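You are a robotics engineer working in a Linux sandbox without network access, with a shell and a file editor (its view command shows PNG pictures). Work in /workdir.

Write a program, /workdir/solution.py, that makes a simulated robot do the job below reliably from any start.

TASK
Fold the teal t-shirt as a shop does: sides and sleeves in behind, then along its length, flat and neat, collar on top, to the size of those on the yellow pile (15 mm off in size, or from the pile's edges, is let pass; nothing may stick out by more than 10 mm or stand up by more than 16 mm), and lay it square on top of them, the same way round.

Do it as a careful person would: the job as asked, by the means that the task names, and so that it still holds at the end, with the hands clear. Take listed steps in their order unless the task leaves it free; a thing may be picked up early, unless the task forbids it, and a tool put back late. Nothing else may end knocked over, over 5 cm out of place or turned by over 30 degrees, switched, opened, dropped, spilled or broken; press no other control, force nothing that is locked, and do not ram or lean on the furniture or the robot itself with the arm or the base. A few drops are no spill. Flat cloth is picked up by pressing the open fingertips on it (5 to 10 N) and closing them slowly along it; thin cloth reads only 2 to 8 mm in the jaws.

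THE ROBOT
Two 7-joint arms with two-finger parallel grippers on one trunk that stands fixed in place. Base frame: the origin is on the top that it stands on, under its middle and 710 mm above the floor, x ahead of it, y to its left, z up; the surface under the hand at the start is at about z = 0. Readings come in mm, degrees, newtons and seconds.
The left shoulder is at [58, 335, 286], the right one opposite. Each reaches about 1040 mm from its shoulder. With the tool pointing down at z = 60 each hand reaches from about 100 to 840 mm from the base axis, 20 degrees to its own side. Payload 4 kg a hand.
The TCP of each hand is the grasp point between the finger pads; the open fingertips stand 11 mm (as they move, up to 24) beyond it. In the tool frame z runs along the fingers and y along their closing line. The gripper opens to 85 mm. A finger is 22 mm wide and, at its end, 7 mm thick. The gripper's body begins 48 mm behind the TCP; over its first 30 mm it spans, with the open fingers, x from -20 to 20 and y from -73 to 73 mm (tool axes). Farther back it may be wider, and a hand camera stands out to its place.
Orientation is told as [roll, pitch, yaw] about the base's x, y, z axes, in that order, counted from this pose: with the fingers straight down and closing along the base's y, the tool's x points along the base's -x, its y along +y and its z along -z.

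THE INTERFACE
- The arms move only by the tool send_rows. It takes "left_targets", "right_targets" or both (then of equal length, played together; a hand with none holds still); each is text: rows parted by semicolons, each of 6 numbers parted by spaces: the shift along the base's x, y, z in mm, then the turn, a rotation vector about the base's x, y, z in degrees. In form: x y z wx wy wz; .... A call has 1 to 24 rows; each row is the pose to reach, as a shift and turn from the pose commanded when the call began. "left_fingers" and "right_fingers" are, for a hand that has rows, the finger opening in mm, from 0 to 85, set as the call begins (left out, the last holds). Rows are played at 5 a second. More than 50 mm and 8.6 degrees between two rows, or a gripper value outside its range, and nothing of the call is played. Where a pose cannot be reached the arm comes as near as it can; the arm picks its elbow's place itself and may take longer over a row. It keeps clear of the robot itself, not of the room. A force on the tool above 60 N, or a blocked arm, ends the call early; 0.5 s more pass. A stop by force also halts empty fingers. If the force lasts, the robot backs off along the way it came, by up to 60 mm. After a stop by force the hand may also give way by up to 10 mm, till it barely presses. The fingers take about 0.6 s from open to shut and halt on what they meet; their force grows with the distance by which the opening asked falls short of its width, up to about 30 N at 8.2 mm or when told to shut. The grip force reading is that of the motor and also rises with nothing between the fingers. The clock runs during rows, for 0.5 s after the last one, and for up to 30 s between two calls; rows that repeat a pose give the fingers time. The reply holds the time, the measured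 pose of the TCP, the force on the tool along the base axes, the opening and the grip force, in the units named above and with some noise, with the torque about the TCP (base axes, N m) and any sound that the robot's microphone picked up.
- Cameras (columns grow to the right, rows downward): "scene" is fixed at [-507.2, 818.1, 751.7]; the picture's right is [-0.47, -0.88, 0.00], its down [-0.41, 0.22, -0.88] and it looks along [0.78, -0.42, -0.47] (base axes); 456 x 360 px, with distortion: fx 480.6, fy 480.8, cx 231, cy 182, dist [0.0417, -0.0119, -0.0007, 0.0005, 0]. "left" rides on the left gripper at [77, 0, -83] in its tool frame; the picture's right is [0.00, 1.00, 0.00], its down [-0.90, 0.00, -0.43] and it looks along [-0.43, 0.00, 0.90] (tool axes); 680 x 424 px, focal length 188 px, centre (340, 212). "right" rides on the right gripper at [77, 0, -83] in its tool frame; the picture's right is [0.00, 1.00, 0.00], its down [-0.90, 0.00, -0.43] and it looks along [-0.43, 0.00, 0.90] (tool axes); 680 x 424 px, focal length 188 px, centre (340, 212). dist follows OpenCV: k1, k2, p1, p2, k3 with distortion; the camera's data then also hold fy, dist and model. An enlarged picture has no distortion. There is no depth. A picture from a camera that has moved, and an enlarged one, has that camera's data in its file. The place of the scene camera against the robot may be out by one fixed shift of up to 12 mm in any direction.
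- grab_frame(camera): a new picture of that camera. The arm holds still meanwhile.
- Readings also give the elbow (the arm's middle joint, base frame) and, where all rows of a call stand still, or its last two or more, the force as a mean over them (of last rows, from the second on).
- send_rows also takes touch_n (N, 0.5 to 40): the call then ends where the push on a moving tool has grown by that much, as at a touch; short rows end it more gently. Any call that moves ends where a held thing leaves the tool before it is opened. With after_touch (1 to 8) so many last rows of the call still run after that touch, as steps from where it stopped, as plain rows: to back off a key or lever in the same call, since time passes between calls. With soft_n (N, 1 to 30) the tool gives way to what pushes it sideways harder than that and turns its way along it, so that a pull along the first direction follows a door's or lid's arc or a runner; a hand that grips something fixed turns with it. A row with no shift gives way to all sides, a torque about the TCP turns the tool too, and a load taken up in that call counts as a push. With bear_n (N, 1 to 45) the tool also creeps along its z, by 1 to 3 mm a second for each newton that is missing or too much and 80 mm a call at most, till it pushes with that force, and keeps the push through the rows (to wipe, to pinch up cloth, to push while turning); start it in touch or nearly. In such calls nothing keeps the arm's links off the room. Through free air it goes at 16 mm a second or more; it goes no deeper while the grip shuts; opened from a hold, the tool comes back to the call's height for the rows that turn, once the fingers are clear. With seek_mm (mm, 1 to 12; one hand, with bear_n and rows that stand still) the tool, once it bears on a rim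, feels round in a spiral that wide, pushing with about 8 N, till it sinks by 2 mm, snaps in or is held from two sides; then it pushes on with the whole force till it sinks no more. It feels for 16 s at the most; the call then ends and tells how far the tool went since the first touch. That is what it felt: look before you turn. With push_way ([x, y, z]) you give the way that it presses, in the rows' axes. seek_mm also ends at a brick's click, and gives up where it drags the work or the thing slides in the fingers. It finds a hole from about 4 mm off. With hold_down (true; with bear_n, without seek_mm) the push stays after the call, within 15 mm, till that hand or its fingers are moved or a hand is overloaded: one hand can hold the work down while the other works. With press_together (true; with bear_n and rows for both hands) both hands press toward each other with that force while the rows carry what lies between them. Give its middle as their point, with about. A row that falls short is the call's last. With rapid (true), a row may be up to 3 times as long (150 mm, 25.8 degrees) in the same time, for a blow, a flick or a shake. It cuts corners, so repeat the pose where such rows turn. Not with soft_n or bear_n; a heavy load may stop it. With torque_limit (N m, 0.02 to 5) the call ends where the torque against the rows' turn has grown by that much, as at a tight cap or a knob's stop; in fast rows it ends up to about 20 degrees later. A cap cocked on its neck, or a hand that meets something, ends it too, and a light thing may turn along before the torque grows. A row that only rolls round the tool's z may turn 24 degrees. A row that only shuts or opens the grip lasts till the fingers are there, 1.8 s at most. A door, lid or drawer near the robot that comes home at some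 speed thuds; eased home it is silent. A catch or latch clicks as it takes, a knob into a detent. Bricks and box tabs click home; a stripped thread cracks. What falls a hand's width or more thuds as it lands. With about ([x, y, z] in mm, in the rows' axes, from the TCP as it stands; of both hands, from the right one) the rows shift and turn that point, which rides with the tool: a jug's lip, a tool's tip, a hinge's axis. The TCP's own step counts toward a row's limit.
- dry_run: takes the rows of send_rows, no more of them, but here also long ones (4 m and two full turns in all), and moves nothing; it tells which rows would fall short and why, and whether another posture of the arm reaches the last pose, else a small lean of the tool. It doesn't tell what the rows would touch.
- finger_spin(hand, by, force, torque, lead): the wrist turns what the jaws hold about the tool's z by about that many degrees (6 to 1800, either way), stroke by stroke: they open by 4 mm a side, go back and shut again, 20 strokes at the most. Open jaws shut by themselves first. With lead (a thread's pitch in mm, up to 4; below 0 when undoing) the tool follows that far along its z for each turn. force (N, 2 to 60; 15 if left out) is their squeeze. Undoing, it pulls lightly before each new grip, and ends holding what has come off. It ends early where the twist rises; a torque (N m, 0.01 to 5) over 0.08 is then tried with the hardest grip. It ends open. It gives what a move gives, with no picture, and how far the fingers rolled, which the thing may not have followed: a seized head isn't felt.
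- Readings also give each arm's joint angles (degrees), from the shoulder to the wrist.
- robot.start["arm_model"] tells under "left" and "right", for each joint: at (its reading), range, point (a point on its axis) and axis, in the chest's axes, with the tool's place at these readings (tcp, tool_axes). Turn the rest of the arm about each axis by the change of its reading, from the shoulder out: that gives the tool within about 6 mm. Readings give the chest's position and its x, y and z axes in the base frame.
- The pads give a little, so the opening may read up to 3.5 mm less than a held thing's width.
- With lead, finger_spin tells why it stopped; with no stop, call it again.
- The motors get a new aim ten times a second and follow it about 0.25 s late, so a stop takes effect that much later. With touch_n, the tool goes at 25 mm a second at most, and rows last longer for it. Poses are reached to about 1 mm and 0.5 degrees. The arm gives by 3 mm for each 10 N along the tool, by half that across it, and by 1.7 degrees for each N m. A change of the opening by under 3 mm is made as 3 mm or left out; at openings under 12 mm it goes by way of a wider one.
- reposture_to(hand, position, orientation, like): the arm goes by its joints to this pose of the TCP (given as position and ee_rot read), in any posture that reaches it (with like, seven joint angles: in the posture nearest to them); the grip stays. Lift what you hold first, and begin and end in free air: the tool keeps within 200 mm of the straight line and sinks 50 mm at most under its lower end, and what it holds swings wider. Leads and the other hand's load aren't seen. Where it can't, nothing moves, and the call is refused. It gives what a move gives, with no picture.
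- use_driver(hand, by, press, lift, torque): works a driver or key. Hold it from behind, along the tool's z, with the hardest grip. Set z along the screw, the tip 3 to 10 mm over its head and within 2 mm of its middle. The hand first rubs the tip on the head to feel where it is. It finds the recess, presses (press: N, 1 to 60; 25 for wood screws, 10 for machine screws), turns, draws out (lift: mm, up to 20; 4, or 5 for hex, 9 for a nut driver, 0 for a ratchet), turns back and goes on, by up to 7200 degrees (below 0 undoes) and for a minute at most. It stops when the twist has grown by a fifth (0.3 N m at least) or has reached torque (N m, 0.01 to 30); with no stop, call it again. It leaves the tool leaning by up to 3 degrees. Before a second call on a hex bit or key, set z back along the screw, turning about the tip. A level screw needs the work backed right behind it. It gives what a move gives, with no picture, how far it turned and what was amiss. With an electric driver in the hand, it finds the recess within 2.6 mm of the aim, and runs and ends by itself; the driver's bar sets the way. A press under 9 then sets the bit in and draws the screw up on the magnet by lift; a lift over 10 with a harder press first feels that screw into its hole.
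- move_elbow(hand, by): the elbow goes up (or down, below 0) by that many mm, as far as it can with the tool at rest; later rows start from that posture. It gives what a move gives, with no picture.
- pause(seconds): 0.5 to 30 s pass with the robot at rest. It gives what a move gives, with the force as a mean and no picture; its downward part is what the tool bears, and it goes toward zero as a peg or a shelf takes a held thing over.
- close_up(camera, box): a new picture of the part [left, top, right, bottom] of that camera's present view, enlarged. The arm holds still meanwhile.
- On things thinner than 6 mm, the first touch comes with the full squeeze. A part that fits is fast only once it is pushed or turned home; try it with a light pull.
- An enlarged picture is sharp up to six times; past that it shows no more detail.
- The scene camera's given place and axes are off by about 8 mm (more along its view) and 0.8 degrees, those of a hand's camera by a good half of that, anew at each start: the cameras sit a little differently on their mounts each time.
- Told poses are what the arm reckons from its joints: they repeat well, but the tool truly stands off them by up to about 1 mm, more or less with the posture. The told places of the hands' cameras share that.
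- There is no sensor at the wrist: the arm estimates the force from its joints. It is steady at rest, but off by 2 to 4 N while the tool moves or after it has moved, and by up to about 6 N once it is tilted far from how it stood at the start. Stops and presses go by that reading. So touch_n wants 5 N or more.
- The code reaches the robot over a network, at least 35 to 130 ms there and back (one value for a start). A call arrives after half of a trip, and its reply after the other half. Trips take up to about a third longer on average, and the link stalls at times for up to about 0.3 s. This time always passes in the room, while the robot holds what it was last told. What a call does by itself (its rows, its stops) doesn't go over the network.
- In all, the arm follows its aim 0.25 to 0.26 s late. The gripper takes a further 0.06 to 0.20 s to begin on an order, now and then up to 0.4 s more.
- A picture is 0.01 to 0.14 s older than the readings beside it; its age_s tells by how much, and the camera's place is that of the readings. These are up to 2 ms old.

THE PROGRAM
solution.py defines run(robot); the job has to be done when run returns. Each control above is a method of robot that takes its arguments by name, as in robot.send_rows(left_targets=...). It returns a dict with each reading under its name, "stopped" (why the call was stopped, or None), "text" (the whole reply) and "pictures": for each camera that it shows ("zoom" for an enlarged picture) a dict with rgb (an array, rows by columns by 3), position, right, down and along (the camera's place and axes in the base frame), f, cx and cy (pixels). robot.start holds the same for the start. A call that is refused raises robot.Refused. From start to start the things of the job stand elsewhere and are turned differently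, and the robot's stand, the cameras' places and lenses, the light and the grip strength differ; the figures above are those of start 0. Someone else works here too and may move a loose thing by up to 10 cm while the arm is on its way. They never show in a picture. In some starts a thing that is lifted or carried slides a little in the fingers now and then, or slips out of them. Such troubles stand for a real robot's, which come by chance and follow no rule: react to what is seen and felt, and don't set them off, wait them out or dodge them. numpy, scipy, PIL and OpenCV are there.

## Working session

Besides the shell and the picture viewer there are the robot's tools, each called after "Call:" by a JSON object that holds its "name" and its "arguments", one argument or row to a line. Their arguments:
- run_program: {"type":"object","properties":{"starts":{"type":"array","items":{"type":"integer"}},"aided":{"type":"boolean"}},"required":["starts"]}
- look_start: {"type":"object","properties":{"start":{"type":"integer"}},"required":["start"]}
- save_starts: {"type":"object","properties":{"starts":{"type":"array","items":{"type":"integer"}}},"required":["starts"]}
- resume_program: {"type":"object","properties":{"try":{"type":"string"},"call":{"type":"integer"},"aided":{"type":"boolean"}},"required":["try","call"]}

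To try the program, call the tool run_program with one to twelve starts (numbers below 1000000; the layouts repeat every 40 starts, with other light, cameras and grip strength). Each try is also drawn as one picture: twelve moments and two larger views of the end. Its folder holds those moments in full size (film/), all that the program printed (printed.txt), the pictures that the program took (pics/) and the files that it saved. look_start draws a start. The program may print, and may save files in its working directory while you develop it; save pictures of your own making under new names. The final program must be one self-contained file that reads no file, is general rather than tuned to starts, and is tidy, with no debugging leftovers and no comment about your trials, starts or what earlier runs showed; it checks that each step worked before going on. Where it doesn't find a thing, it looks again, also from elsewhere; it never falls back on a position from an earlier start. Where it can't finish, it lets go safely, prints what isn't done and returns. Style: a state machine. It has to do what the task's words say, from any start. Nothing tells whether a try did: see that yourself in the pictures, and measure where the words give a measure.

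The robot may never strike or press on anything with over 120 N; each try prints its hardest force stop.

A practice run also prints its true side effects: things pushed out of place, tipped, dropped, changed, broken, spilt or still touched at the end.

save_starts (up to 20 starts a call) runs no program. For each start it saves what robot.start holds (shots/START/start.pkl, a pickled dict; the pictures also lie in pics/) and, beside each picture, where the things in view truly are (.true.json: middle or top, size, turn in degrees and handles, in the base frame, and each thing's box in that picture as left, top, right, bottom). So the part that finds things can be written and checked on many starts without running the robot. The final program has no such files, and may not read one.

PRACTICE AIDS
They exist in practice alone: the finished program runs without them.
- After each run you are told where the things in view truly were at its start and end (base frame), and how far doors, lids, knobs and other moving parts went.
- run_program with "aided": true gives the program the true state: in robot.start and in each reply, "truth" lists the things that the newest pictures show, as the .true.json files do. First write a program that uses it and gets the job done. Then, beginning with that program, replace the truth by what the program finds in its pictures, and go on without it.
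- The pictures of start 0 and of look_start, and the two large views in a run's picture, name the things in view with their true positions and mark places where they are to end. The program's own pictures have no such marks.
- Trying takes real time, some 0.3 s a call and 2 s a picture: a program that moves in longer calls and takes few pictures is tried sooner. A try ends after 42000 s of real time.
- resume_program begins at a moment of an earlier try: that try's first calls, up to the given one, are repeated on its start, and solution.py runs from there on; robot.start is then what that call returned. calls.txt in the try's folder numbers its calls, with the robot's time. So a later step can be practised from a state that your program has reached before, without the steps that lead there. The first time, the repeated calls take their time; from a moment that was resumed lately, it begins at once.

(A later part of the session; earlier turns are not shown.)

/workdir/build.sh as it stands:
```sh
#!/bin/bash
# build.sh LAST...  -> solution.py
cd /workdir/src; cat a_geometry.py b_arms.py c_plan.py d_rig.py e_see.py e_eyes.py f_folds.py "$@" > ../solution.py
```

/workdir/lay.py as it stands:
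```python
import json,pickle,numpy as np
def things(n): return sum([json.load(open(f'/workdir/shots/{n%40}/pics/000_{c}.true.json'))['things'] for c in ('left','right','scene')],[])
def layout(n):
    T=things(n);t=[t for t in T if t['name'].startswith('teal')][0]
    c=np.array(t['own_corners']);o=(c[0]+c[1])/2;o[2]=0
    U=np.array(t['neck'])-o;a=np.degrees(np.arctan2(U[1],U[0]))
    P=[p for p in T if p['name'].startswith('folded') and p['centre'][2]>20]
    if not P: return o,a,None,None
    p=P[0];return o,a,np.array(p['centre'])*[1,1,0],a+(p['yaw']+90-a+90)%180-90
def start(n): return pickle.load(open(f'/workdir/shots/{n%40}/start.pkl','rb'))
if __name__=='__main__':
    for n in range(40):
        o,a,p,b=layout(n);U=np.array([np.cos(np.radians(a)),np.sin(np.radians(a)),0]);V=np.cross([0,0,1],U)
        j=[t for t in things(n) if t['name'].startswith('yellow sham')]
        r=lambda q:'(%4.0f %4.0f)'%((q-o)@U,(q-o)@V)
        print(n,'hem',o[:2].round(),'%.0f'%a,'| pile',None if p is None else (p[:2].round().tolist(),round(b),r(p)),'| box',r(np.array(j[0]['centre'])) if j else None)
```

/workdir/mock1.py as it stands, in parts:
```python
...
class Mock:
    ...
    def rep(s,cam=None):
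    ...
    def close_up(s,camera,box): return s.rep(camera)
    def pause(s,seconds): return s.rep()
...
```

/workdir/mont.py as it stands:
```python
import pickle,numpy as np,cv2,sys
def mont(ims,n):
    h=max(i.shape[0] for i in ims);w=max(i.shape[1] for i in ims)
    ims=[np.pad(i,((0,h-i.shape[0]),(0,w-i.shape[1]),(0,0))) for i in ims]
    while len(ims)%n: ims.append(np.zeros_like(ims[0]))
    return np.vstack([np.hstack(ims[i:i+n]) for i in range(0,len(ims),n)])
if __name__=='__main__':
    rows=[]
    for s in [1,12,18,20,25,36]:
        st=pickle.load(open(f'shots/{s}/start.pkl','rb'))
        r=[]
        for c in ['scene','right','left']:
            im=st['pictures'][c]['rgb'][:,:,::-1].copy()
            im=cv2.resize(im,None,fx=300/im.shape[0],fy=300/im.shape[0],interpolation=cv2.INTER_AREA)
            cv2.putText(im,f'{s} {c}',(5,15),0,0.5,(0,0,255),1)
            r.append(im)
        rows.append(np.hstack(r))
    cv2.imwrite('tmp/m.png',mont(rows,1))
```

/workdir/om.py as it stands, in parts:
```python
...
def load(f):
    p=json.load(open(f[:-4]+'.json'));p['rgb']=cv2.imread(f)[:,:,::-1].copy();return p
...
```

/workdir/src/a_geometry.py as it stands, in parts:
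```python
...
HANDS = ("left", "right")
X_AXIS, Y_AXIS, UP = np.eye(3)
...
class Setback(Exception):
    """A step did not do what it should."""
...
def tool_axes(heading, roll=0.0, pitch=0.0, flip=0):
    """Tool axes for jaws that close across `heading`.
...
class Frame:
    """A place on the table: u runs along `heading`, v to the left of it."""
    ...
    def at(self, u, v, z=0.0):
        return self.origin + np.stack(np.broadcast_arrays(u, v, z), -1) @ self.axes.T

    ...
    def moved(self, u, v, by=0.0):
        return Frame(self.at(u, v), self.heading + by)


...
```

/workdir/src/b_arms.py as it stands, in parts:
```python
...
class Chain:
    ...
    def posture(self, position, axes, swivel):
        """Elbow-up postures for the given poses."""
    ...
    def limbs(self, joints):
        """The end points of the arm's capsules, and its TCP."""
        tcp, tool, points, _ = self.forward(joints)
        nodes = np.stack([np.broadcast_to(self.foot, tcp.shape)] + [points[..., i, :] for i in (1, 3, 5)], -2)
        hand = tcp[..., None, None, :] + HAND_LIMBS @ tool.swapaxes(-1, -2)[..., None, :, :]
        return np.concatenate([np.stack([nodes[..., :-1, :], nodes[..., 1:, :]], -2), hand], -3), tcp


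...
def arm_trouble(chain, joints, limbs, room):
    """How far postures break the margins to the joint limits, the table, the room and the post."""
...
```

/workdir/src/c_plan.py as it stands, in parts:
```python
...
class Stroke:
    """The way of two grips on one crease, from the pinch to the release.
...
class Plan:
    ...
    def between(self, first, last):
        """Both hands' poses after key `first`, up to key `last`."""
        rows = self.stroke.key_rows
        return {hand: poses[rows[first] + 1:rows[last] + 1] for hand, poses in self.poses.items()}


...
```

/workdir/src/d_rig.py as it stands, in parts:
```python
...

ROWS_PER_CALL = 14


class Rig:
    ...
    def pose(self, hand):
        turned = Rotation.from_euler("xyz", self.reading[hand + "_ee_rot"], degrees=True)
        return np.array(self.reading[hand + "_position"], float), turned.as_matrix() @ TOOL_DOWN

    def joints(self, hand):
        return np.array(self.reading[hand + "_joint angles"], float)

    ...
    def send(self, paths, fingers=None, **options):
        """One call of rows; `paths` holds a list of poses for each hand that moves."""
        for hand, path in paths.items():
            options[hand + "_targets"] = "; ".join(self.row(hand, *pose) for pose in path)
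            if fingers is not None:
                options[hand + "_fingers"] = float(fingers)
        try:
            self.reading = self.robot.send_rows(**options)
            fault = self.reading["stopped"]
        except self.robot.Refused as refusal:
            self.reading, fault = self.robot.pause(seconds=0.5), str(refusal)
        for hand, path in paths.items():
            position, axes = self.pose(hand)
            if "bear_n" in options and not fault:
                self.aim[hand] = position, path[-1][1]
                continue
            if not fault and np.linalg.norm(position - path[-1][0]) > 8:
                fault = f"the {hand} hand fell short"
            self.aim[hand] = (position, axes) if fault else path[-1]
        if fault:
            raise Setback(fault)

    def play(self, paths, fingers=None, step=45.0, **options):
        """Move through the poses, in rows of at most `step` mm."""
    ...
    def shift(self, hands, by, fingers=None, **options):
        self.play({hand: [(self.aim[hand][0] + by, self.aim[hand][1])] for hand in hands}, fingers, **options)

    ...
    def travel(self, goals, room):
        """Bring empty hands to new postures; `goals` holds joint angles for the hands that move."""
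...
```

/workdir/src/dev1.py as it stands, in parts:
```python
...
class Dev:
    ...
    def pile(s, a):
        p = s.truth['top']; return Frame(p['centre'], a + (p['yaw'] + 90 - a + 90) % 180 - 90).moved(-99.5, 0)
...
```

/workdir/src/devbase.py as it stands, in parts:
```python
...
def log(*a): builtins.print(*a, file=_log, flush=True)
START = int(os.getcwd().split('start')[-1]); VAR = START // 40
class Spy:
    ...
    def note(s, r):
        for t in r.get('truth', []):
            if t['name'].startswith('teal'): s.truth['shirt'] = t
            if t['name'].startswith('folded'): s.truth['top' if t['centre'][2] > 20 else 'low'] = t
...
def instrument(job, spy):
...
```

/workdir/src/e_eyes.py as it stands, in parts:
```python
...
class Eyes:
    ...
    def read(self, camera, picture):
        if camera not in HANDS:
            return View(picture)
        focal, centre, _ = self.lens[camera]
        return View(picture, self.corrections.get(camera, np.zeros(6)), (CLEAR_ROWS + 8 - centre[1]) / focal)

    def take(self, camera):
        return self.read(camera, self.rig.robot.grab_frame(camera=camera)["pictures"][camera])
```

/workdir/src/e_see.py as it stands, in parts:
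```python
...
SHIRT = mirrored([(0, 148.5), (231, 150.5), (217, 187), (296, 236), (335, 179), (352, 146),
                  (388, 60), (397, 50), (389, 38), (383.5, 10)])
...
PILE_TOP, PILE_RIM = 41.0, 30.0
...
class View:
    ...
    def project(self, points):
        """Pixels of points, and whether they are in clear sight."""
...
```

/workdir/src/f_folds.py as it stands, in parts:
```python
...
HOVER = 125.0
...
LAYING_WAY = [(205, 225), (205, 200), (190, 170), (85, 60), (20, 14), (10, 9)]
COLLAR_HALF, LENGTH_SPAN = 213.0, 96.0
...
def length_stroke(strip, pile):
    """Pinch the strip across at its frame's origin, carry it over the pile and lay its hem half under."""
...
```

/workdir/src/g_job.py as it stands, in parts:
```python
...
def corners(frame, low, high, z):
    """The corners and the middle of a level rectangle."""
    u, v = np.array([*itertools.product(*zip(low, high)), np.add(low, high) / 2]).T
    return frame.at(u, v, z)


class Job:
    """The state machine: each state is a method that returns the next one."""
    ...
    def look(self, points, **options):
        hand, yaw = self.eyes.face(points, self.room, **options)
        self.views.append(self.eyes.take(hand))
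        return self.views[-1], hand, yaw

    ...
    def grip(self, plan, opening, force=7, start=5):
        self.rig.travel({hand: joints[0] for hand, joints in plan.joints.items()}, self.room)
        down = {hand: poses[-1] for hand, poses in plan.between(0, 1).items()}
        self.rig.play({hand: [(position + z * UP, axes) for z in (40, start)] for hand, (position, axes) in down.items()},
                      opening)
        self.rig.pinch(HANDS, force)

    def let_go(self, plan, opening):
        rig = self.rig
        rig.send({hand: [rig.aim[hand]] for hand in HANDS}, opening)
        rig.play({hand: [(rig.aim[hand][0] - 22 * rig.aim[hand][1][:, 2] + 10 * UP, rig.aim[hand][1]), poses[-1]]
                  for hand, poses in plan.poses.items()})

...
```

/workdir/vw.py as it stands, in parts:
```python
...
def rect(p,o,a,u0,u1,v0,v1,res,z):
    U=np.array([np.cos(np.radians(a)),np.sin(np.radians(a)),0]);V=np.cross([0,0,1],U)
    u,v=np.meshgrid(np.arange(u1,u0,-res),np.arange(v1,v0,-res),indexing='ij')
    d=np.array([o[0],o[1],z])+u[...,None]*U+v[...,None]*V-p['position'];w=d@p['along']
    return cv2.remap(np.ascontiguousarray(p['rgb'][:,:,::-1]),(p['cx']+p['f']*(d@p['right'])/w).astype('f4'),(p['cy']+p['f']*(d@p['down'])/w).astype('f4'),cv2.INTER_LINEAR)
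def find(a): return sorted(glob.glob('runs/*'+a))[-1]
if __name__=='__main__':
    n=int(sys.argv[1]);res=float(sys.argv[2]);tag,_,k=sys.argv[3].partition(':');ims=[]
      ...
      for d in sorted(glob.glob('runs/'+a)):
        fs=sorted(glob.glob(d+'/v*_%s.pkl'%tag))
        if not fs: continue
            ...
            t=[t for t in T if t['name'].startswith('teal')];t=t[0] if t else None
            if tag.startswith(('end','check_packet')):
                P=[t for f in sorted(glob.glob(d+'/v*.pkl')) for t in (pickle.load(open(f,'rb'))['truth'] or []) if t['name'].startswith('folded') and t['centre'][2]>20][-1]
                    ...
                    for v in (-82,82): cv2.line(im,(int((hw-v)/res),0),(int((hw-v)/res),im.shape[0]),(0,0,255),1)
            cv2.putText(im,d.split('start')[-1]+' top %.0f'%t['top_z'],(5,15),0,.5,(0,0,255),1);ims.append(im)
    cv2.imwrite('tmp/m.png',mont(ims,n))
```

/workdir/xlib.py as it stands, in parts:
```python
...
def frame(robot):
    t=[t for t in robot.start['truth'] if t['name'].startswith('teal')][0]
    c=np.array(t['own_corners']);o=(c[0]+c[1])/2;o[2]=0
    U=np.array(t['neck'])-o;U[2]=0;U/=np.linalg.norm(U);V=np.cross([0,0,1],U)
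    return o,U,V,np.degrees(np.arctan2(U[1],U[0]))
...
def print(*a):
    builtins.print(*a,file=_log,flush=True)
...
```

View /workdir/tmp/m.png

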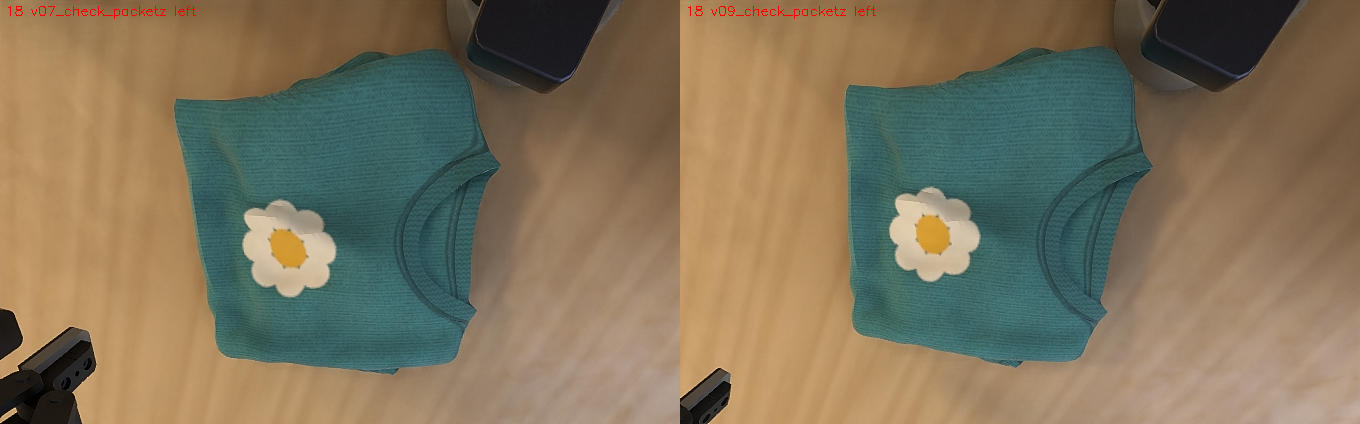

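```bash
cd /workdir; python - <<'E'
import re
p='src/d_rig.py';s=open(p).read()
old=s[s.index('        for hand, path in paths.items():\n            position, axes = self.pose(hand)'):s.index('        if fault:\n            raise Setback(fault)')]
new='''        for hand, path in paths.items():
            (position, axes), (goal, turned) = self.pose(hand), path[-1]
            if "bear_n" in options:
                goal = np.r_[goal[:2], position[2] - ARM_GIVE * options["bear_n"]]
            elif not fault and np.linalg.norm(position - goal) > 15:
                fault = f"the {hand} hand fell short"
            elif np.linalg.norm(self.reading[hand + "_ft_force"]) < 4:
                goal = position
            self.aim[hand] = (position, axes) if fault else (goal, turned)
'''
s=s.replace(old,new).replace('ROWS_PER_CALL = 14','ROWS_PER_CALL = 14\nARM_GIVE = 0.55  # mm for each newton along the tool')
open(p,'w').write(s)
E
cat > src/dev3.py <<'E'
import glob
def take_job():
    for f in sorted(glob.glob('/workdir/tmp/queue/*.py')):
        try: os.rename(f, 'exp.py'); return f
        except OSError:
            try:
                os.rename(f, f + '.taken'); open('exp.py', 'w').write(open(f + '.taken').read()); return f
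            except OSError: pass
def resume_job(robot, run_dir):
    if 'arm_model' not in robot.start or 'scene' not in robot.start['pictures']:
        first = pickle.load(open('/workdir/shots/%d/start.pkl' % (START % 40), 'rb'))
        class R: pass
        r0 = R(); r0.start = first; r0.Refused = robot.Refused
        spy = Spy(r0); job = Job(spy); spy.r = robot; spy.note(robot.start)
        spy.last = job.rig.reading = robot.pause(seconds=0.5); job.rig.aim = {h: job.rig.pose(h) for h in HANDS}
    last = [pickle.load(open(f, 'rb')) for f in sorted(glob.glob('/workdir/runs/%s/v*.pkl' % run_dir))][-1]
    job.eyes.corrections[last['hand']] = last['corr']
    job.pile, job.shirt = Frame(*last['pile']), Frame(*last['shirt'])
    job.known['shirt'] = job.shirt.at(*SHIRT.T), 130
    job.known['pile'] = corners(job.pile.moved(95, 0), (-95, -95), (95, 95), 0), 150
    instrument(job, spy)
    return job, spy
def zoom(job, view, cam, points):
    px = view.project(points)[0]; size = view.rgb.shape[1::-1]
    job.rig.robot.close_up(cam, [int(x) for x in (*np.maximum(px.min(0) - 10, 0), *np.minimum(px.max(0) + 10, size))])
def snap(job, tag, frame, z=PILE_TOP + 15, length=200, stereo=True):
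    job.rig.robot.tag = tag; log('SNAP', tag)
    pts = corners(frame, (-25, -120), (length + 25, 120), z)
    view, hand, _ = job.look(pts, hands=list(job.eyes.corrections)[:1]); zoom(job, view, hand, pts)
    if stereo:
        job.rig.shift([hand], view.axes[:, 0] * [-70, -70, 0]); zoom(job, job.eyes.take(hand), hand, pts)
    scene(job, tag + '_scene', frame.at(100, 0, z), 140)
    return view
def scene(job, tag, point, size=170):
    job.rig.robot.tag = tag; log('SCENE', tag)
    zoom(job, job.eyes.take('scene'), 'scene', point + size * np.array(list(itertools.product((-.8, .8), (-.8, .8), (-.6, .6)))))
def hang_fold(job, span, opening, force, splay=0, half=COLLAR_HALF, way=None, out=30):
    global LENGTH_SPAN, LAYING_WAY
    LENGTH_SPAN = span; LAYING_WAY = way or LAYING_WAY
    s = length_stroke(job.shirt.moved(397 - half, 0), job.pile); s.splay = splay
    plan = job.planner.plan(s, job.room)
    job.grip(plan, opening, force, 9)
    job.rig.play(plan.between(1, 2), step=30)
    job.rig.play(plan.between(2, 3), step=30)
    scene(job, 'hang', job.rig.aim['left'][0] / 2 + job.rig.aim['right'][0] / 2 - 120 * UP)
    job.rig.play(plan.between(3, 4), step=30)
    job.rig.play(plan.between(4, -2), step=30)
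    job.let_go(plan, out)
def tidy(job, us, inner=86, z=39):
    """push both sides in"""
    f = job.pile.moved(us[0], 0, -90); plan = None
    stroke = Stroke(2 * 128, [(f, 140, 0, 0), (f, z, 0, 0), (job.pile.moved(us[-1], 0, -90), z, 0, 3)])
    rig = job.rig; goals = {}; sides = {}
    left_side = 1 if job.pile.at(100, 100)[1] - job.pile.at(100, -100)[1] - (job.pile.at(100, 100)[0] - job.pile.at(100, -100)[0]) > 0 else -1
    for hand, side in zip(HANDS, (left_side, -left_side)):
        chain = rig.chains[hand]; cand = [(fl, sw, r) for fl in (0, 1) for sw in (-20, 0, 20) for r in (0, 10, 20)]
        ax = np.array([tool_axes(job.pile.heading, -side * r, 0, fl) for fl, sw, r in cand]); pos = job.pile.at(us[0], side * 125, 120) - 24 * ax[:, :, 2]
        J = chain.posture(pos, ax, np.array([c[1] for c in cand], float)); limbs, tcp = chain.limbs(J)
        cost = arm_trouble(chain, J, limbs, job.room) + np.linalg.norm(tcp - pos, axis=1) + 0.002 * np.abs(J - rig.joints(hand)).sum(1) + 0.02 * np.array([c[2] for c in cand])
        k = np.argmin(cost); goals[hand] = J[k]; sides[hand] = side, ax[k]; log('tidy', hand, side, cand[k], cost[k])
    rig.travel(goals, job.room)
    P = lambda u, v, zz: {h: [(job.pile.at(u, s * v, zz) - 24 * a[:, 2], a)] for h, (s, a) in sides.items()}
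    rig.play(P(us[0], 125, z + 30), 0); 
    for u in us:
        rig.play({h: P(u, 122, z)[h] + P(u, inner + 7, z)[h] * 2 + P(u, 122, z)[h] for h in HANDS}, step=20)
    rig.play(P(us[-1], 125, 140))
def run(robot):
    name = take_job(); log('EXP', name, time.strftime('%H:%M:%S')); print(name, time.strftime('%H:%M:%S'))
    exec(open('exp.py').read(), globals(), dict(robot=robot))
    print('end', time.strftime('%H:%M:%S'))
E
mkdir -p tmp/queue
cat > tmp/queue/a.py <<'E'
job, spy = resume_job(robot, '011_start18')
hang_fold(job, 100, 56, 11)
snap(job, 'end', job.pile)
tidy(job, [170, 145, 120])
snap(job, 'end', job.pile)
E
cat > tmp/queue/b.py <<'E'
job, spy = resume_job(robot, '011_start18')
s = job.shirt.moved(397 - 208, 0, -90)
way = [(0, HOVER, 0), (0, 0, 0), (0, 28, .1), (0, 160, 1), (-40, 160, 2), (-100, 140, 2.2), (-170, 70, 2.6), (-215, 14, 2.9), (-225, 9, 3), (-225, 90, 3)]
plan = job.planner.plan(Stroke(110, [(s.moved(0, v), z, 0, st) for v, z, st in way]), job.room)
job.grip(plan, 44, 9, 9)
job.rig.play(plan.between(1, 2), step=30)
job.rig.play(plan.between(2, 3), step=30)
scene(job, 'hang', s.at(0, 0, 80))
job.rig.play(plan.between(3, -2), step=30)
job.let_go(plan, 30)
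snap(job, 'table', job.shirt.moved(189 - 232, 0), 15)
E
./build.sh g_job.py devbase.py dev3.py; cat mock1.py | head -60
```

```text
import sys,pickle,json,os,time
import lay
os.makedirs('/workdir/tmp/x_start'+sys.argv[1],exist_ok=True);os.chdir('/workdir/tmp/x_start'+sys.argv[1])
exec(open('/workdir/solution.py').read().replace("open('log.txt', 'w')","sys.stdout if os.environ.get('V') else open(os.devnull,'w')").replace("pickle.dump(","(lambda *a:0)("))
class Mock:
    class Refused(Exception):pass
    def __init__(s,n):
        s.start=lay.start(n);s.start['truth']=lay.things(n);s.n=n
        s.a={h:Chain(s.start,h) for h in HANDS};s.q={h:np.array(s.start[h+'_joint angles'],float) for h in HANDS};s.t=0;s.moves=0
        s.c={h:(np.array(s.start[h+'_position']),TOOL_DOWN) for h in HANDS};s.worst=[]
    def rep(s,cam=None):
        d=dict(s.start);d['time']=s.t
        for h in HANDS: d[h+'_position']=s.c[h][0].round(1).tolist();d[h+'_ee_rot']=Rotation.from_matrix(s.c[h][1]@TOOL_DOWN).as_euler('xyz',degrees=True).round(2).tolist();d[h+'_joint angles']=s.q[h].round(1).tolist()
        if cam:
            p=dict(s.start['pictures'][cam])
            if cam in HANDS:
                t,R=s.c[cam];p.update(position=t+R@[77,0,-83],right=R@[0,1,0],down=R@[-.9,0,-.43],along=R@[-.43,0,.9])
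                p['rgb']=s.render(p)
            d['pictures']={cam:p}
        return d
    def render(s,p):
        o,a,c,b=lay.layout(s.n)
        if c is None: c,b=np.array([-70,250,0.]),a
        f=Frame(o,a);pf=Frame(c,b).moved(-98,0);shape=SHIRT.copy()
        if s.pinches>=1: f=f.moved(0,-45-s.drag);shape[:,1]=np.maximum(shape[:,1],-71)
        if s.pinches>=2: f=f.moved(0,48);shape[:,1]=np.clip(SHIRT[:,1],-84,84)
        if s.pinches>=3: f=pf.moved(-199,0);shape[:,0]=np.maximum(shape[:,0],199)
        ray=(np.stack([*np.meshgrid(np.arange(680.)-340,np.arange(424.)-212),np.full((424,680),188.)],-1))@np.array([p['right'],p['down'],p['along']])
        im=np.zeros((424,680,3),'u1');im[:]=(180,145,110)
        for fr,sh,z,col in ((pf,PILE,30,(190,150,55)),(f,shape,[3,3,9,55][min(s.pinches,3)],(65,125,125))):
            P=fr.local(p['position']+ray*((z-p['position'][2])/np.minimum(ray[...,2:],-1e-3)))
            m=cv2.fillPoly(np.zeros((1200,1200),'u1'),[np.round((sh+[100,300])*2).astype('i4')],1)
            im[cv2.remap(m,((P[...,:2]+[100,300])*2).clip(-5,1300).astype('f4'),None,cv2.INTER_NEAREST)>0]=col
        return im
    pinches=0;drag=0
    def grab_frame(s,camera): return s.rep(camera)
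    def close_up(s,camera,box): return s.rep(camera)
    def pause(s,seconds): return s.rep()
    def check(s,what):
        L={h:s.a[h].limbs(s.q[h]) for h in HANDS};g=gap_between(L['left'][0],L['right'][0])
        big=type('R',(),{'depth':lambda self,p:np.full(p.shape[:-1],999.)})()
        tr=max(arm_trouble(s.a[h],s.q[h],L[h][0],big) for h in HANDS)
        if g<12 or tr>10: s.worst.append((what,round(s.t),round(float(g)),round(float(tr))))
    def reposture_to(s,hand,position,orientation,like):
        q0=s.q[hand];s.moves+=1
        for k in np.linspace(0,1,15)[1:]: s.q[hand]=q0+(np.array(like)-q0)*k;s.check('post')
        s.t+=5;s.c[hand]=(np.array(position),Rotation.from_euler('xyz',orientation,degrees=True).as_matrix()@TOOL_DOWN);return s.rep()
    def send_rows(s,**k):
        rows={h:np.array([r.split() for r in k[h+'_targets'].split(';')],float) for h in HANDS if h+'_targets' in k}
        c0=dict(s.c)
        if k.get('left_fingers',k.get('right_fingers'))==0: s.pinches+=1;s.p0=s.c['left'][0]
        if k.get('left_fingers')==24 and s.pinches==1: s.drag=np.linalg.norm((s.c['left'][0]-s.p0)[:2])-37
        for h in HANDS:
            if h+'_fingers' in k: s.start[h+'_opening']=k[h+'_fingers'] or 5.5
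        for i in range(len(list(rows.values())[0])):
            for h in rows:
                r=rows[h][i];new=(c0[h][0]+r[:3],Rotation.from_rotvec(r[3:],degrees=True).as_matrix()@c0[h][1])
                assert np.linalg.norm(new[0]-s.c[h][0])<=50 and np.degrees(Rotation.from_matrix(new[1]@s.c[h][1].T).magnitude())<8.6
                s.c[h]=new;s.q[h]=s.a[h].follow(s.q[h][None],new[0][None],new[1][None],3)[0]
            s.check('rows');s.t+=.2
```

```bash
cd /workdir; tail -8 mock1.py; cat > mock2.py <<'E'
import sys,shutil,os
src=open('/workdir/mock1.py').read(); cut=src.index('\nm=') if '\nm=' in src else None
exp=os.path.abspath(sys.argv[2])
exec(src[:cut])
shutil.copy(exp,'exp.py')
take_job=lambda:exp
m=Mock(int(sys.argv[1]));m.pinches=2
class W:
    start=dict(m.rep('left'));Refused=m.Refused
    def __getattr__(s,k): return getattr(m,k)
W.start.pop('arm_model')
run(W());print('ok',m.t,m.worst[:6])
E
for e in a b; do OMP_NUM_THREADS=1 V=1 python mock2.py 18 tmp/queue/$e.py 2>&1 | grep -v "^     \|^rows\|^post\|^   T" | tail -12 & done; wait
```

```text
                assert np.linalg.norm(new[0]-s.c[h][0])<=50 and np.degrees(Rotation.from_matrix(new[1]@s.c[h][1].T).magnitude())<8.6
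                s.c[h]=new;s.q[h]=s.a[h].follow(s.q[h][None],new[0][None],new[1][None],3)[0]
            s.check('rows');s.t+=.2
        s.t+=.5
        return s.rep()
for n in map(int,sys.argv[1:2]):
    os.makedirs(f'/workdir/tmp/x_start{n}',exist_ok=True);m=Mock(n);os.chdir(f'/workdir/tmp/x_start{n}');t=time.time();run(m)
    print(n,'cpu %.0f'%(time.time()-t),'t %.0f'%m.t,'repostures',m.moves,'bad',len(m.worst),m.worst[::max(1,len(m.worst)//4)],flush=True)
EXP /workdir/tmp/queue/b.py 04:24:34
/workdir/tmp/queue/b.py 04:24:34
Traceback (most recent call last):
  File "/workdir/mock2.py", line 4, in <module>
    exec(src[:cut])
    ~~~~^^^^^^^^^^^
  File "<string>", line 64, in <module>
  File "<string>", line 973, in run
  File "<string>", line 1, in <module>
  File "<string>", line 921, in resume_job
UnboundLocalError: cannot access local variable 'job' where it is not associated with a value
EXP /workdir/tmp/queue/a.py 04:24:34
/workdir/tmp/queue/a.py 04:24:34
Traceback (most recent call last):
  File "/workdir/mock2.py", line 4, in <module>
    exec(src[:cut])
    ~~~~^^^^^^^^^^^
  File "<string>", line 64, in <module>
  File "<string>", line 973, in run
  File "<string>", line 1, in <module>
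  File "<string>", line 921, in resume_job
UnboundLocalError: cannot access local variable 'job' where it is not associated with a value
```

```bash
cd /workdir; for f in tmp/x_start18/exp.py; do head -2 $f; done; ls tmp/queue; mkdir -p exps
cat > exps/a.py <<'E'
job, spy = resume_job(robot, '011_start18')
hang_fold(job, 100, 56, 11)
snap(job, 'end', job.pile)
tidy(job, [170, 145, 120])
snap(job, 'end', job.pile)
E
cat > exps/b.py <<'E'
job, spy = resume_job(robot, '011_start18')
s = job.shirt.moved(397 - 208, 0, -90)
way = [(0, HOVER, 0), (0, 0, 0), (0, 28, .1), (0, 160, 1), (-40, 160, 2), (-100, 140, 2.2), (-170, 70, 2.6), (-215, 14, 2.9), (-225, 9, 3), (-225, 90, 3)]
plan = job.planner.plan(Stroke(110, [(s.moved(0, v), z, 0, st) for v, z, st in way]), job.room)
job.grip(plan, 44, 9, 9)
job.rig.play(plan.between(1, 2), step=30)
job.rig.play(plan.between(2, 3), step=30)
scene(job, 'hang', s.at(0, 0, 80))
job.rig.play(plan.between(3, -2), step=30)
job.let_go(plan, 30)
snap(job, 'table', job.shirt.moved(189 - 232, 0), 15)
E
sed -i "s/    if 'arm_model' not in robot.start or 'scene' not in robot.start\['pictures'\]:/    if True:/" src/dev3.py
./build.sh g_job.py devbase.py dev3.py
cat > mock2.py <<'E'
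import sys,shutil,os
src=open('/workdir/mock1.py').read(); cut=src.index('\nfor n in map')
exp=os.path.abspath(sys.argv[2])
exec(src[:cut])
m=Mock(int(sys.argv[1]));m.pinches=2
class W:
    start=dict(m.rep('left'));Refused=m.Refused
    def __getattr__(s,k): return getattr(m,k)
W.start.pop('arm_model')
exec(open(exp).read(),globals(),dict(robot=W()));print('ok',m.t,m.worst[:6])
E
for e in a b; do OMP_NUM_THREADS=1 V=1 python mock2.py 18 exps/$e.py 2>&1 | grep -v "^     \|^rows\|^post\|^   T" | tail -12 & done; wait
```

```text
job, spy = resume_job(robot, '011_start18')
s = job.shirt.moved(397 - 208, 0, -90)
plan start trouble 0.0 cost 0.4 [(-1, 0), (1, 1)] [2, -9, 0, 2, 0, 0, -5, 9, 0, -1, 1, -1, -2, 2]
shut t=17.9 real 11 
SCENE hang
SNAP table
SCENE table_scene
ok 41.999999999999986 []
plan start trouble 0.0 cost 0.8 [(-1, 0), (1, 1)] [-1, -12, 0, 3, 1, -2, 0, 11, 1, 9, 2, 1, 1, 3]
shut t=17.9 real 17 
SCENE hang
SNAP end
SCENE end_scene
tidy left 1 (0, 0, 0) 10.049558657374709
tidy right -1 (1, -20, 0) 0.30471317825883754
shut t=50.7 real 20 
SNAP end
SCENE end_scene
ok 68.40000000000005 [('rows', 50, 114, 26), ('rows', 50, 114, 38), ('rows', 51, 111, 40), ('rows', 51, 108, 40), ('rows', 51, 79, 41), ('rows', 51, 50, 36)]
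```

```bash
cd /workdir; head -3 exps/a.py > tmp/queue/a.py; cp exps/b.py tmp/queue/; rm -f tmp/queue/*.taken; ls tmp/queue
```

```text
a.py
b.py
```

Call:
{"name": "resume_program", "arguments": {
  "try": "011_start18",
  "call": 32,
  "aided": true
}}

```text
start 18: the program ran to its end; ended at 204 s after 23 calls; force stops 0; side effects: none; picture: runs/012_start18/film.png
truly, at the start (base frame, mm): teal t-shirt middle [513.0, 66.0, 2.0], its own corners (two of the hem, then the upper outer ends) [[346.0, -126.0, 2.0], [646.0, -151.0, 3.0], [751.0, 147.0, 3.0], [293.0, 186.0, 3.0]], the middle of its top edge [529.0, 245.0, 2.0], 100% lying open; folded yellow t-shirt middle [187.0, -63.0, 30.0], turned 20.0 degrees; folded yellow t-shirt middle [181.0, -71.0, 10.0], turned 17.0 degrees
truly, at the end (base frame, mm): teal t-shirt middle [193.0, -81.0, 53.0], its own corners (two of the hem, then the upper outer ends) [[122.0, -45.0, 49.0], [224.0, -8.0, 46.0], [164.0, -21.0, 46.0], [185.0, -26.0, 52.0]], the middle of its top edge [152.0, 19.0, 42.0], 32% lying open; folded yellow t-shirt middle [187.0, -63.0, 30.0], turned 20.0 degrees; folded yellow t-shirt middle [181.0, -71.0, 10.0], turned 17.0 degrees
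/workdir/tmp/queue/a.py 04:44:03
end 04:54:04
```

Call:
{"name": "resume_program", "arguments": {
  "try": "011_start18",
  "call": 32,
  "aided": true
}}

```text
start 18: the program ran to its end; ended at 201 s after 24 calls; force stops 0; side effects: none; picture: runs/013_start18/film.png
truly, at the start (base frame, mm): teal t-shirt middle [513.0, 66.0, 2.0], its own corners (two of the hem, then the upper outer ends) [[346.0, -126.0, 2.0], [646.0, -151.0, 3.0], [751.0, 147.0, 3.0], [293.0, 186.0, 3.0]], the middle of its top edge [529.0, 245.0, 2.0], 100% lying open; folded yellow t-shirt middle [187.0, -63.0, 30.0], turned 20.0 degrees; folded yellow t-shirt middle [181.0, -71.0, 10.0], turned 17.0 degrees
truly, at the end (base frame, mm): teal t-shirt middle [503.0, -106.0, 13.0], its own corners (two of the hem, then the upper outer ends) [[458.0, -30.0, 17.0], [583.0, -55.0, 4.0], [520.0, -64.0, 8.0], [513.0, -55.0, 10.0]], the middle of its top edge [501.0, 3.0, 2.0], 33% lying open; folded yellow t-shirt middle [187.0, -63.0, 30.0], turned 20.0 degrees; folded yellow t-shirt middle [181.0, -71.0, 10.0], turned 17.0 degrees; yellow shampoo bar box middle [843.0, 30.0, 15.0], turned -3.0 degrees; green curl butter jar middle [850.0, -60.0, 21.0], turned -7.0 degrees; purple scalp oil box middle [910.0, 110.0, 17.0], turned 2.0 degrees; silver edge balm tin middle [935.0, 10.0, 14.0], turned 9.0 degrees; pink hair mask jar middle [935.0, -80.0, 21.0], turned 4.0 degrees
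/workdir/tmp/queue/b.py 04:54:52
end 05:04:40
```

```bash
cd /workdir; cat > v2.py <<'E'
import sys,glob,pickle,cv2,numpy as np
from mont import mont
from vw import rect
from scipy.spatial.transform import Rotation
def fix(r):
    p=dict(r['pic']);A=np.array([p[n] for n in('right','down','along')]).T;c=r['corr']
    p['position']=np.array(p['position'])+A@c[:3];A=A@Rotation.from_rotvec(c[3:],degrees=True).as_matrix()
    p['right'],p['down'],p['along']=A.T;return p
def load(d,tag): return [pickle.load(open(f,'rb')) for f in sorted(glob.glob(d+'/v*_%s.pkl'%tag))]
def teal(r): return [t for t in r['truth'] or [] if t['name'].startswith('teal')][0]
if __name__=='__main__':
  ims=[];res=.85
  for a in sys.argv[2:]:
    for d in sorted(glob.glob('runs/'+a)):
        name=d.split('/')[1].replace('_start',':')
        for f in sorted(glob.glob(d+'/v*z.pkl')):
            tag=f.split('/')[-1][4:-5];r=pickle.load(open(f,'rb'))
            if r['hand']=='scene':
                im=r['pic']['rgb'][:,:,::-1];s=330/max(im.shape[:2]);im=cv2.resize(im,None,fx=s,fy=s,interpolation=cv2.INTER_AREA)
            else:
                if tag==globals().get('last') and d==lastd: last=None;continue
                last,lastd=tag,d;t=teal(r)
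                if tag in('end','check_packet'):
                    o,h=r['pile'];im=rect(fix(r),o,h,-40,240,-135,135,res,52);cv2.rectangle(im,(int(45/res),int(44/res)),(int(225/res),int(243/res)),(0,0,255),1)
                else:
                    dd=np.array(t['neck'])-t['centre'];h=np.degrees(np.arctan2(dd[1],dd[0]));im=rect(fix(r),t['centre'],h,-140,140,-135,135,res,15);cv2.rectangle(im,(int(45/res),int(40/res)),(int(225/res),int(240/res)),(0,0,255),1)
                tag+=' top %.0f'%t['top_z']
            im=np.ascontiguousarray(im);cv2.putText(im,name+' '+tag,(5,15),0,.45,(0,0,255),1);ims.append(im)
  cv2.imwrite('tmp/m.png',mont(ims,int(sys.argv[1])))
E
python v2.py 3 012* 013*; grep -A2 "^shut" runs/01[23]*/log.txt | cut -c1-140; grep "   T" runs/01[23]*/log.txt | cut -c1-330
```

```text
runs/012_start18/log.txt:shut t=182.4 real 197 
runs/012_start18/log.txt-     left [457.9, 39.9, 29.1] [-0.3, -12.3, -4.6] F [-0.6, 0.6, 11.9] op 7.1 J [41.8, 41.2, 2.2, 108.3, 15.2, 21.0,
runs/012_start18/log.txt-     right [568.2, 34.8, 29.1] [-0.1, -10.1, 175.4] F [-0.4, -0.7, 10.8] op 6.3 J [32.8, 65.0, 0.7, 49.4, -7.1, 73.
--
runs/013_start18/log.txt:shut t=180.5 real 292 
runs/013_start18/log.txt-     left [454.0, 45.8, 28.9] [-0.4, -9.5, -4.4] F [-0.8, 0.6, 7.9] op 8.4 J [39.7, 41.2, 1.2, 107.2, 10.5, 23.9, 1
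runs/013_start18/log.txt-     right [572.2, 39.5, 28.9] [-0.3, -8.0, 175.7] F [-0.5, -2.4, 8.6] op 6.3 J [32.2, 64.5, -2.7, 50.5, -2.9, 71.3
runs/012_start18/log.txt:   T {'centre': [513.0, 63.0, 194.0], 'corners': [[580.0, 13.0, 127.0], [610.0, 103.0, 105.0], [418.0, 89.0, 125.0], [428.0, 33.0, 123.0]], 'top_z': 293.0, 'own_corners': [[463.0, 47.0, 116.0], [553.0, 47.0, 116.0], [509.0, 51.0, 127.0], [521.0, 75.0, 141.0]], 'neck': [512.0, 82.0, 88.0]}
runs/012_start18/log.txt:   T {'centre': [193.0, -81.0, 53.0], 'corners': [[300.0, -129.0, 62.0], [243.0, 48.0, 48.0], [69.0, -31.0, 39.0], [142.0, -187.0, 62.0]], 'top_z': 74.0, 'own_corners': [[122.0, -45.0, 49.0], [224.0, -8.0, 46.0], [164.0, -21.0, 46.0], [185.0, -26.0, 52.0]], 'neck': [152.0, 19.0, 42.0]}
runs/012_start18/log.txt:   T {'centre': [193.0, -81.0, 53.0], 'corners': [[300.0, -129.0, 62.0], [243.0, 48.0, 48.0], [69.0, -31.0, 39.0], [142.0, -187.0, 62.0]], 'top_z': 74.0, 'own_corners': [[122.0, -45.0, 49.0], [224.0, -8.0, 46.0], [164.0, -21.0, 46.0], [185.0, -26.0, 52.0]], 'neck': [152.0, 19.0, 42.0]}
runs/012_start18/log.txt:   T {'centre': [193.0, -81.0, 53.0], 'corners': [[300.0, -129.0, 62.0], [243.0, 48.0, 48.0], [69.0, -31.0, 39.0], [142.0, -187.0, 62.0]], 'top_z': 74.0, 'own_corners': [[122.0, -45.0, 49.0], [224.0, -8.0, 46.0], [164.0, -21.0, 46.0], [185.0, -26.0, 52.0]], 'neck': [152.0, 19.0, 42.0]}
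runs/013_start18/log.txt:   T {'centre': [515.0, 44.0, 87.0], 'corners': [[613.0, 91.0, 7.0], [428.0, 88.0, 14.0], [435.0, -4.0, 7.0], [607.0, -11.0, 21.0]], 'top_z': 182.0, 'own_corners': [[468.0, 10.0, 2.0], [573.0, 26.0, 7.0], [524.0, 20.0, 25.0], [519.0, 52.0, 35.0]], 'neck': [520.0, 101.0, 2.0]}
runs/013_start18/log.txt:   T {'centre': [503.0, -106.0, 13.0], 'corners': [[572.0, -199.0, 17.0], [596.0, -11.0, 10.0], [405.0, -9.0, 13.0], [408.0, -182.0, 17.0]], 'top_z': 39.0, 'own_corners': [[458.0, -30.0, 17.0], [583.0, -55.0, 4.0], [520.0, -64.0, 8.0], [513.0, -55.0, 10.0]], 'neck': [501.0, 3.0, 2.0]}
runs/013_start18/log.txt:   T {'centre': [503.0, -106.0, 13.0], 'corners': [[572.0, -199.0, 17.0], [596.0, -11.0, 10.0], [405.0, -9.0, 13.0], [408.0, -182.0, 17.0]], 'top_z': 39.0, 'own_corners': [[458.0, -30.0, 17.0], [583.0, -55.0, 4.0], [520.0, -64.0, 8.0], [513.0, -55.0, 10.0]], 'neck': [501.0, 3.0, 2.0]}
runs/013_start18/log.txt:   T {'centre': [503.0, -106.0, 13.0], 'corners': [[572.0, -199.0, 17.0], [596.0, -11.0, 10.0], [405.0, -9.0, 13.0], [408.0, -182.0, 17.0]], 'top_z': 39.0, 'own_corners': [[458.0, -30.0, 17.0], [583.0, -55.0, 4.0], [520.0, -64.0, 8.0], [513.0, -55.0, 10.0]], 'neck': [501.0, 3.0, 2.0]}
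```

View /workdir/tmp/m.png

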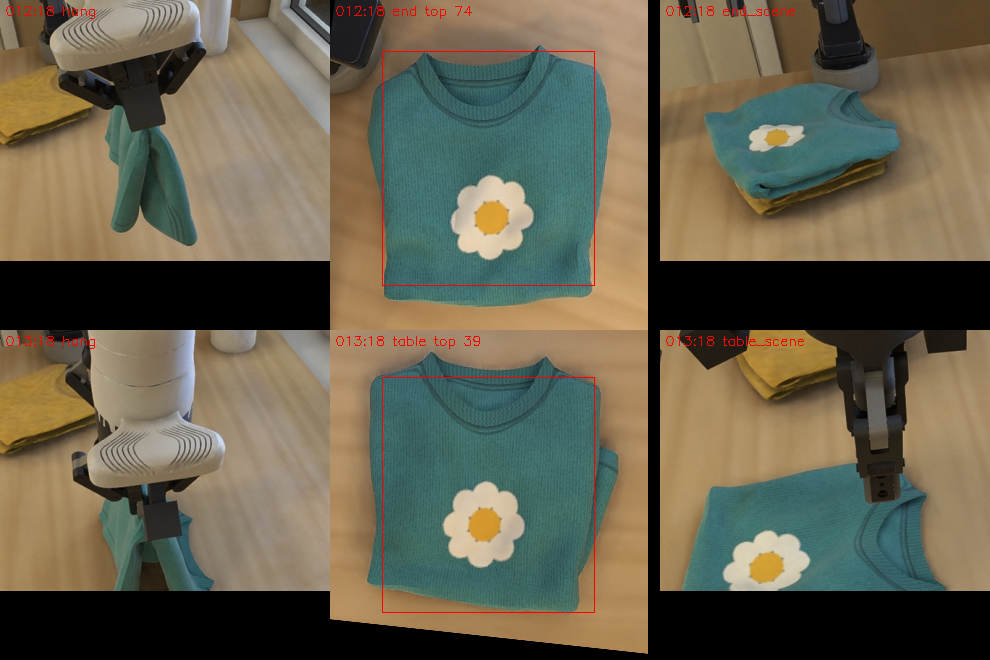

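```bash
cd /workdir; cat > hm.py <<'E'
import sys,glob,cv2,numpy as np
from v2 import *
from scipy import ndimage
def heights(a,b,o,h,zs,res=1.0,box=(-40,240,-135,135)):
    C=[];cols=[]
    for z in zs:
        R=[rect(fix(r),o,h,*box,res/2,z).astype('f4') for r in (a,b)];G=[x.mean(2) for x in R];G=[g-cv2.GaussianBlur(g,(0,0),4) for g in G]
        bl=lambda x:cv2.GaussianBlur(x,(0,0),9)
        C.append((bl(G[0]*G[1])/np.sqrt(bl(G[0]**2)*bl(G[1]**2)+1e-3))[::2,::2]);cols.append([(x[::2,::2,1]+x[::2,::2,0])/2>x[::2,::2,2]*1.15 for x in R])
    C=np.array(C);T=np.array([c[0]&c[1] for c in cols]);cost=1-C
    agg=np.zeros_like(cost)
    for ax in (1,2):
        for d in (1,-1):
            c=np.moveaxis(cost,ax,0)[::d];L=np.zeros_like(c);L[0]=c[0]
            for i in range(1,len(c)):
                p=L[i-1];m=p.min(0);q=np.minimum(p,m+3.0);q[1:]=np.minimum(q[1:],p[:-1]+.25);q[:-1]=np.minimum(q[:-1],p[1:]+.25);L[i]=c[i]+q-m
            agg+=np.moveaxis(L[::d],0,ax)
    k=agg.argmin(0);ok=np.take_along_axis(T,k[None],0)[0];return zs[k],ndimage.binary_erosion(ndimage.binary_fill_holes(ok),iterations=3)
if __name__=='__main__':
    ims=[]
    for a in sys.argv[2:]:
        for d in sorted(glob.glob('runs/'+a)):
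            rs=load(d,'endz')
            for i in range(0,len(rs)-1,2):
                Z,ok=heights(rs[i],rs[i+1],*rs[i]['pile'],np.arange(36,90.));z=Z[ok]
                print(d,'top',teal(rs[i])['top_z'],'pct',np.percentile(z,[5,25,50,75,95,99.5]))
                im=cv2.applyColorMap(np.clip((Z-40)*6,0,255).astype('u1'),cv2.COLORMAP_JET);im[~ok]=0;cv2.putText(im,d.split('start')[-1]+' med %.0f top %.0f'%(np.median(z),teal(rs[i])['top_z']),(5,15),0,.45,(255,255,255),1);ims.append(im)
    cv2.imwrite('tmp/m.png',mont(ims,int(sys.argv[1])))
E
python hm.py 4 '012*'; python - <<'E'
import cv2
im=cv2.imread('/workdir/tmp/m.png');cv2.imwrite('/workdir/tmp/m.png',cv2.resize(im[:,:270],None,fx=1.6,fy=1.6))
E
```

```text
runs/012_start18 top 74.0 pct [45. 59. 66. 72. 88. 89.]
```

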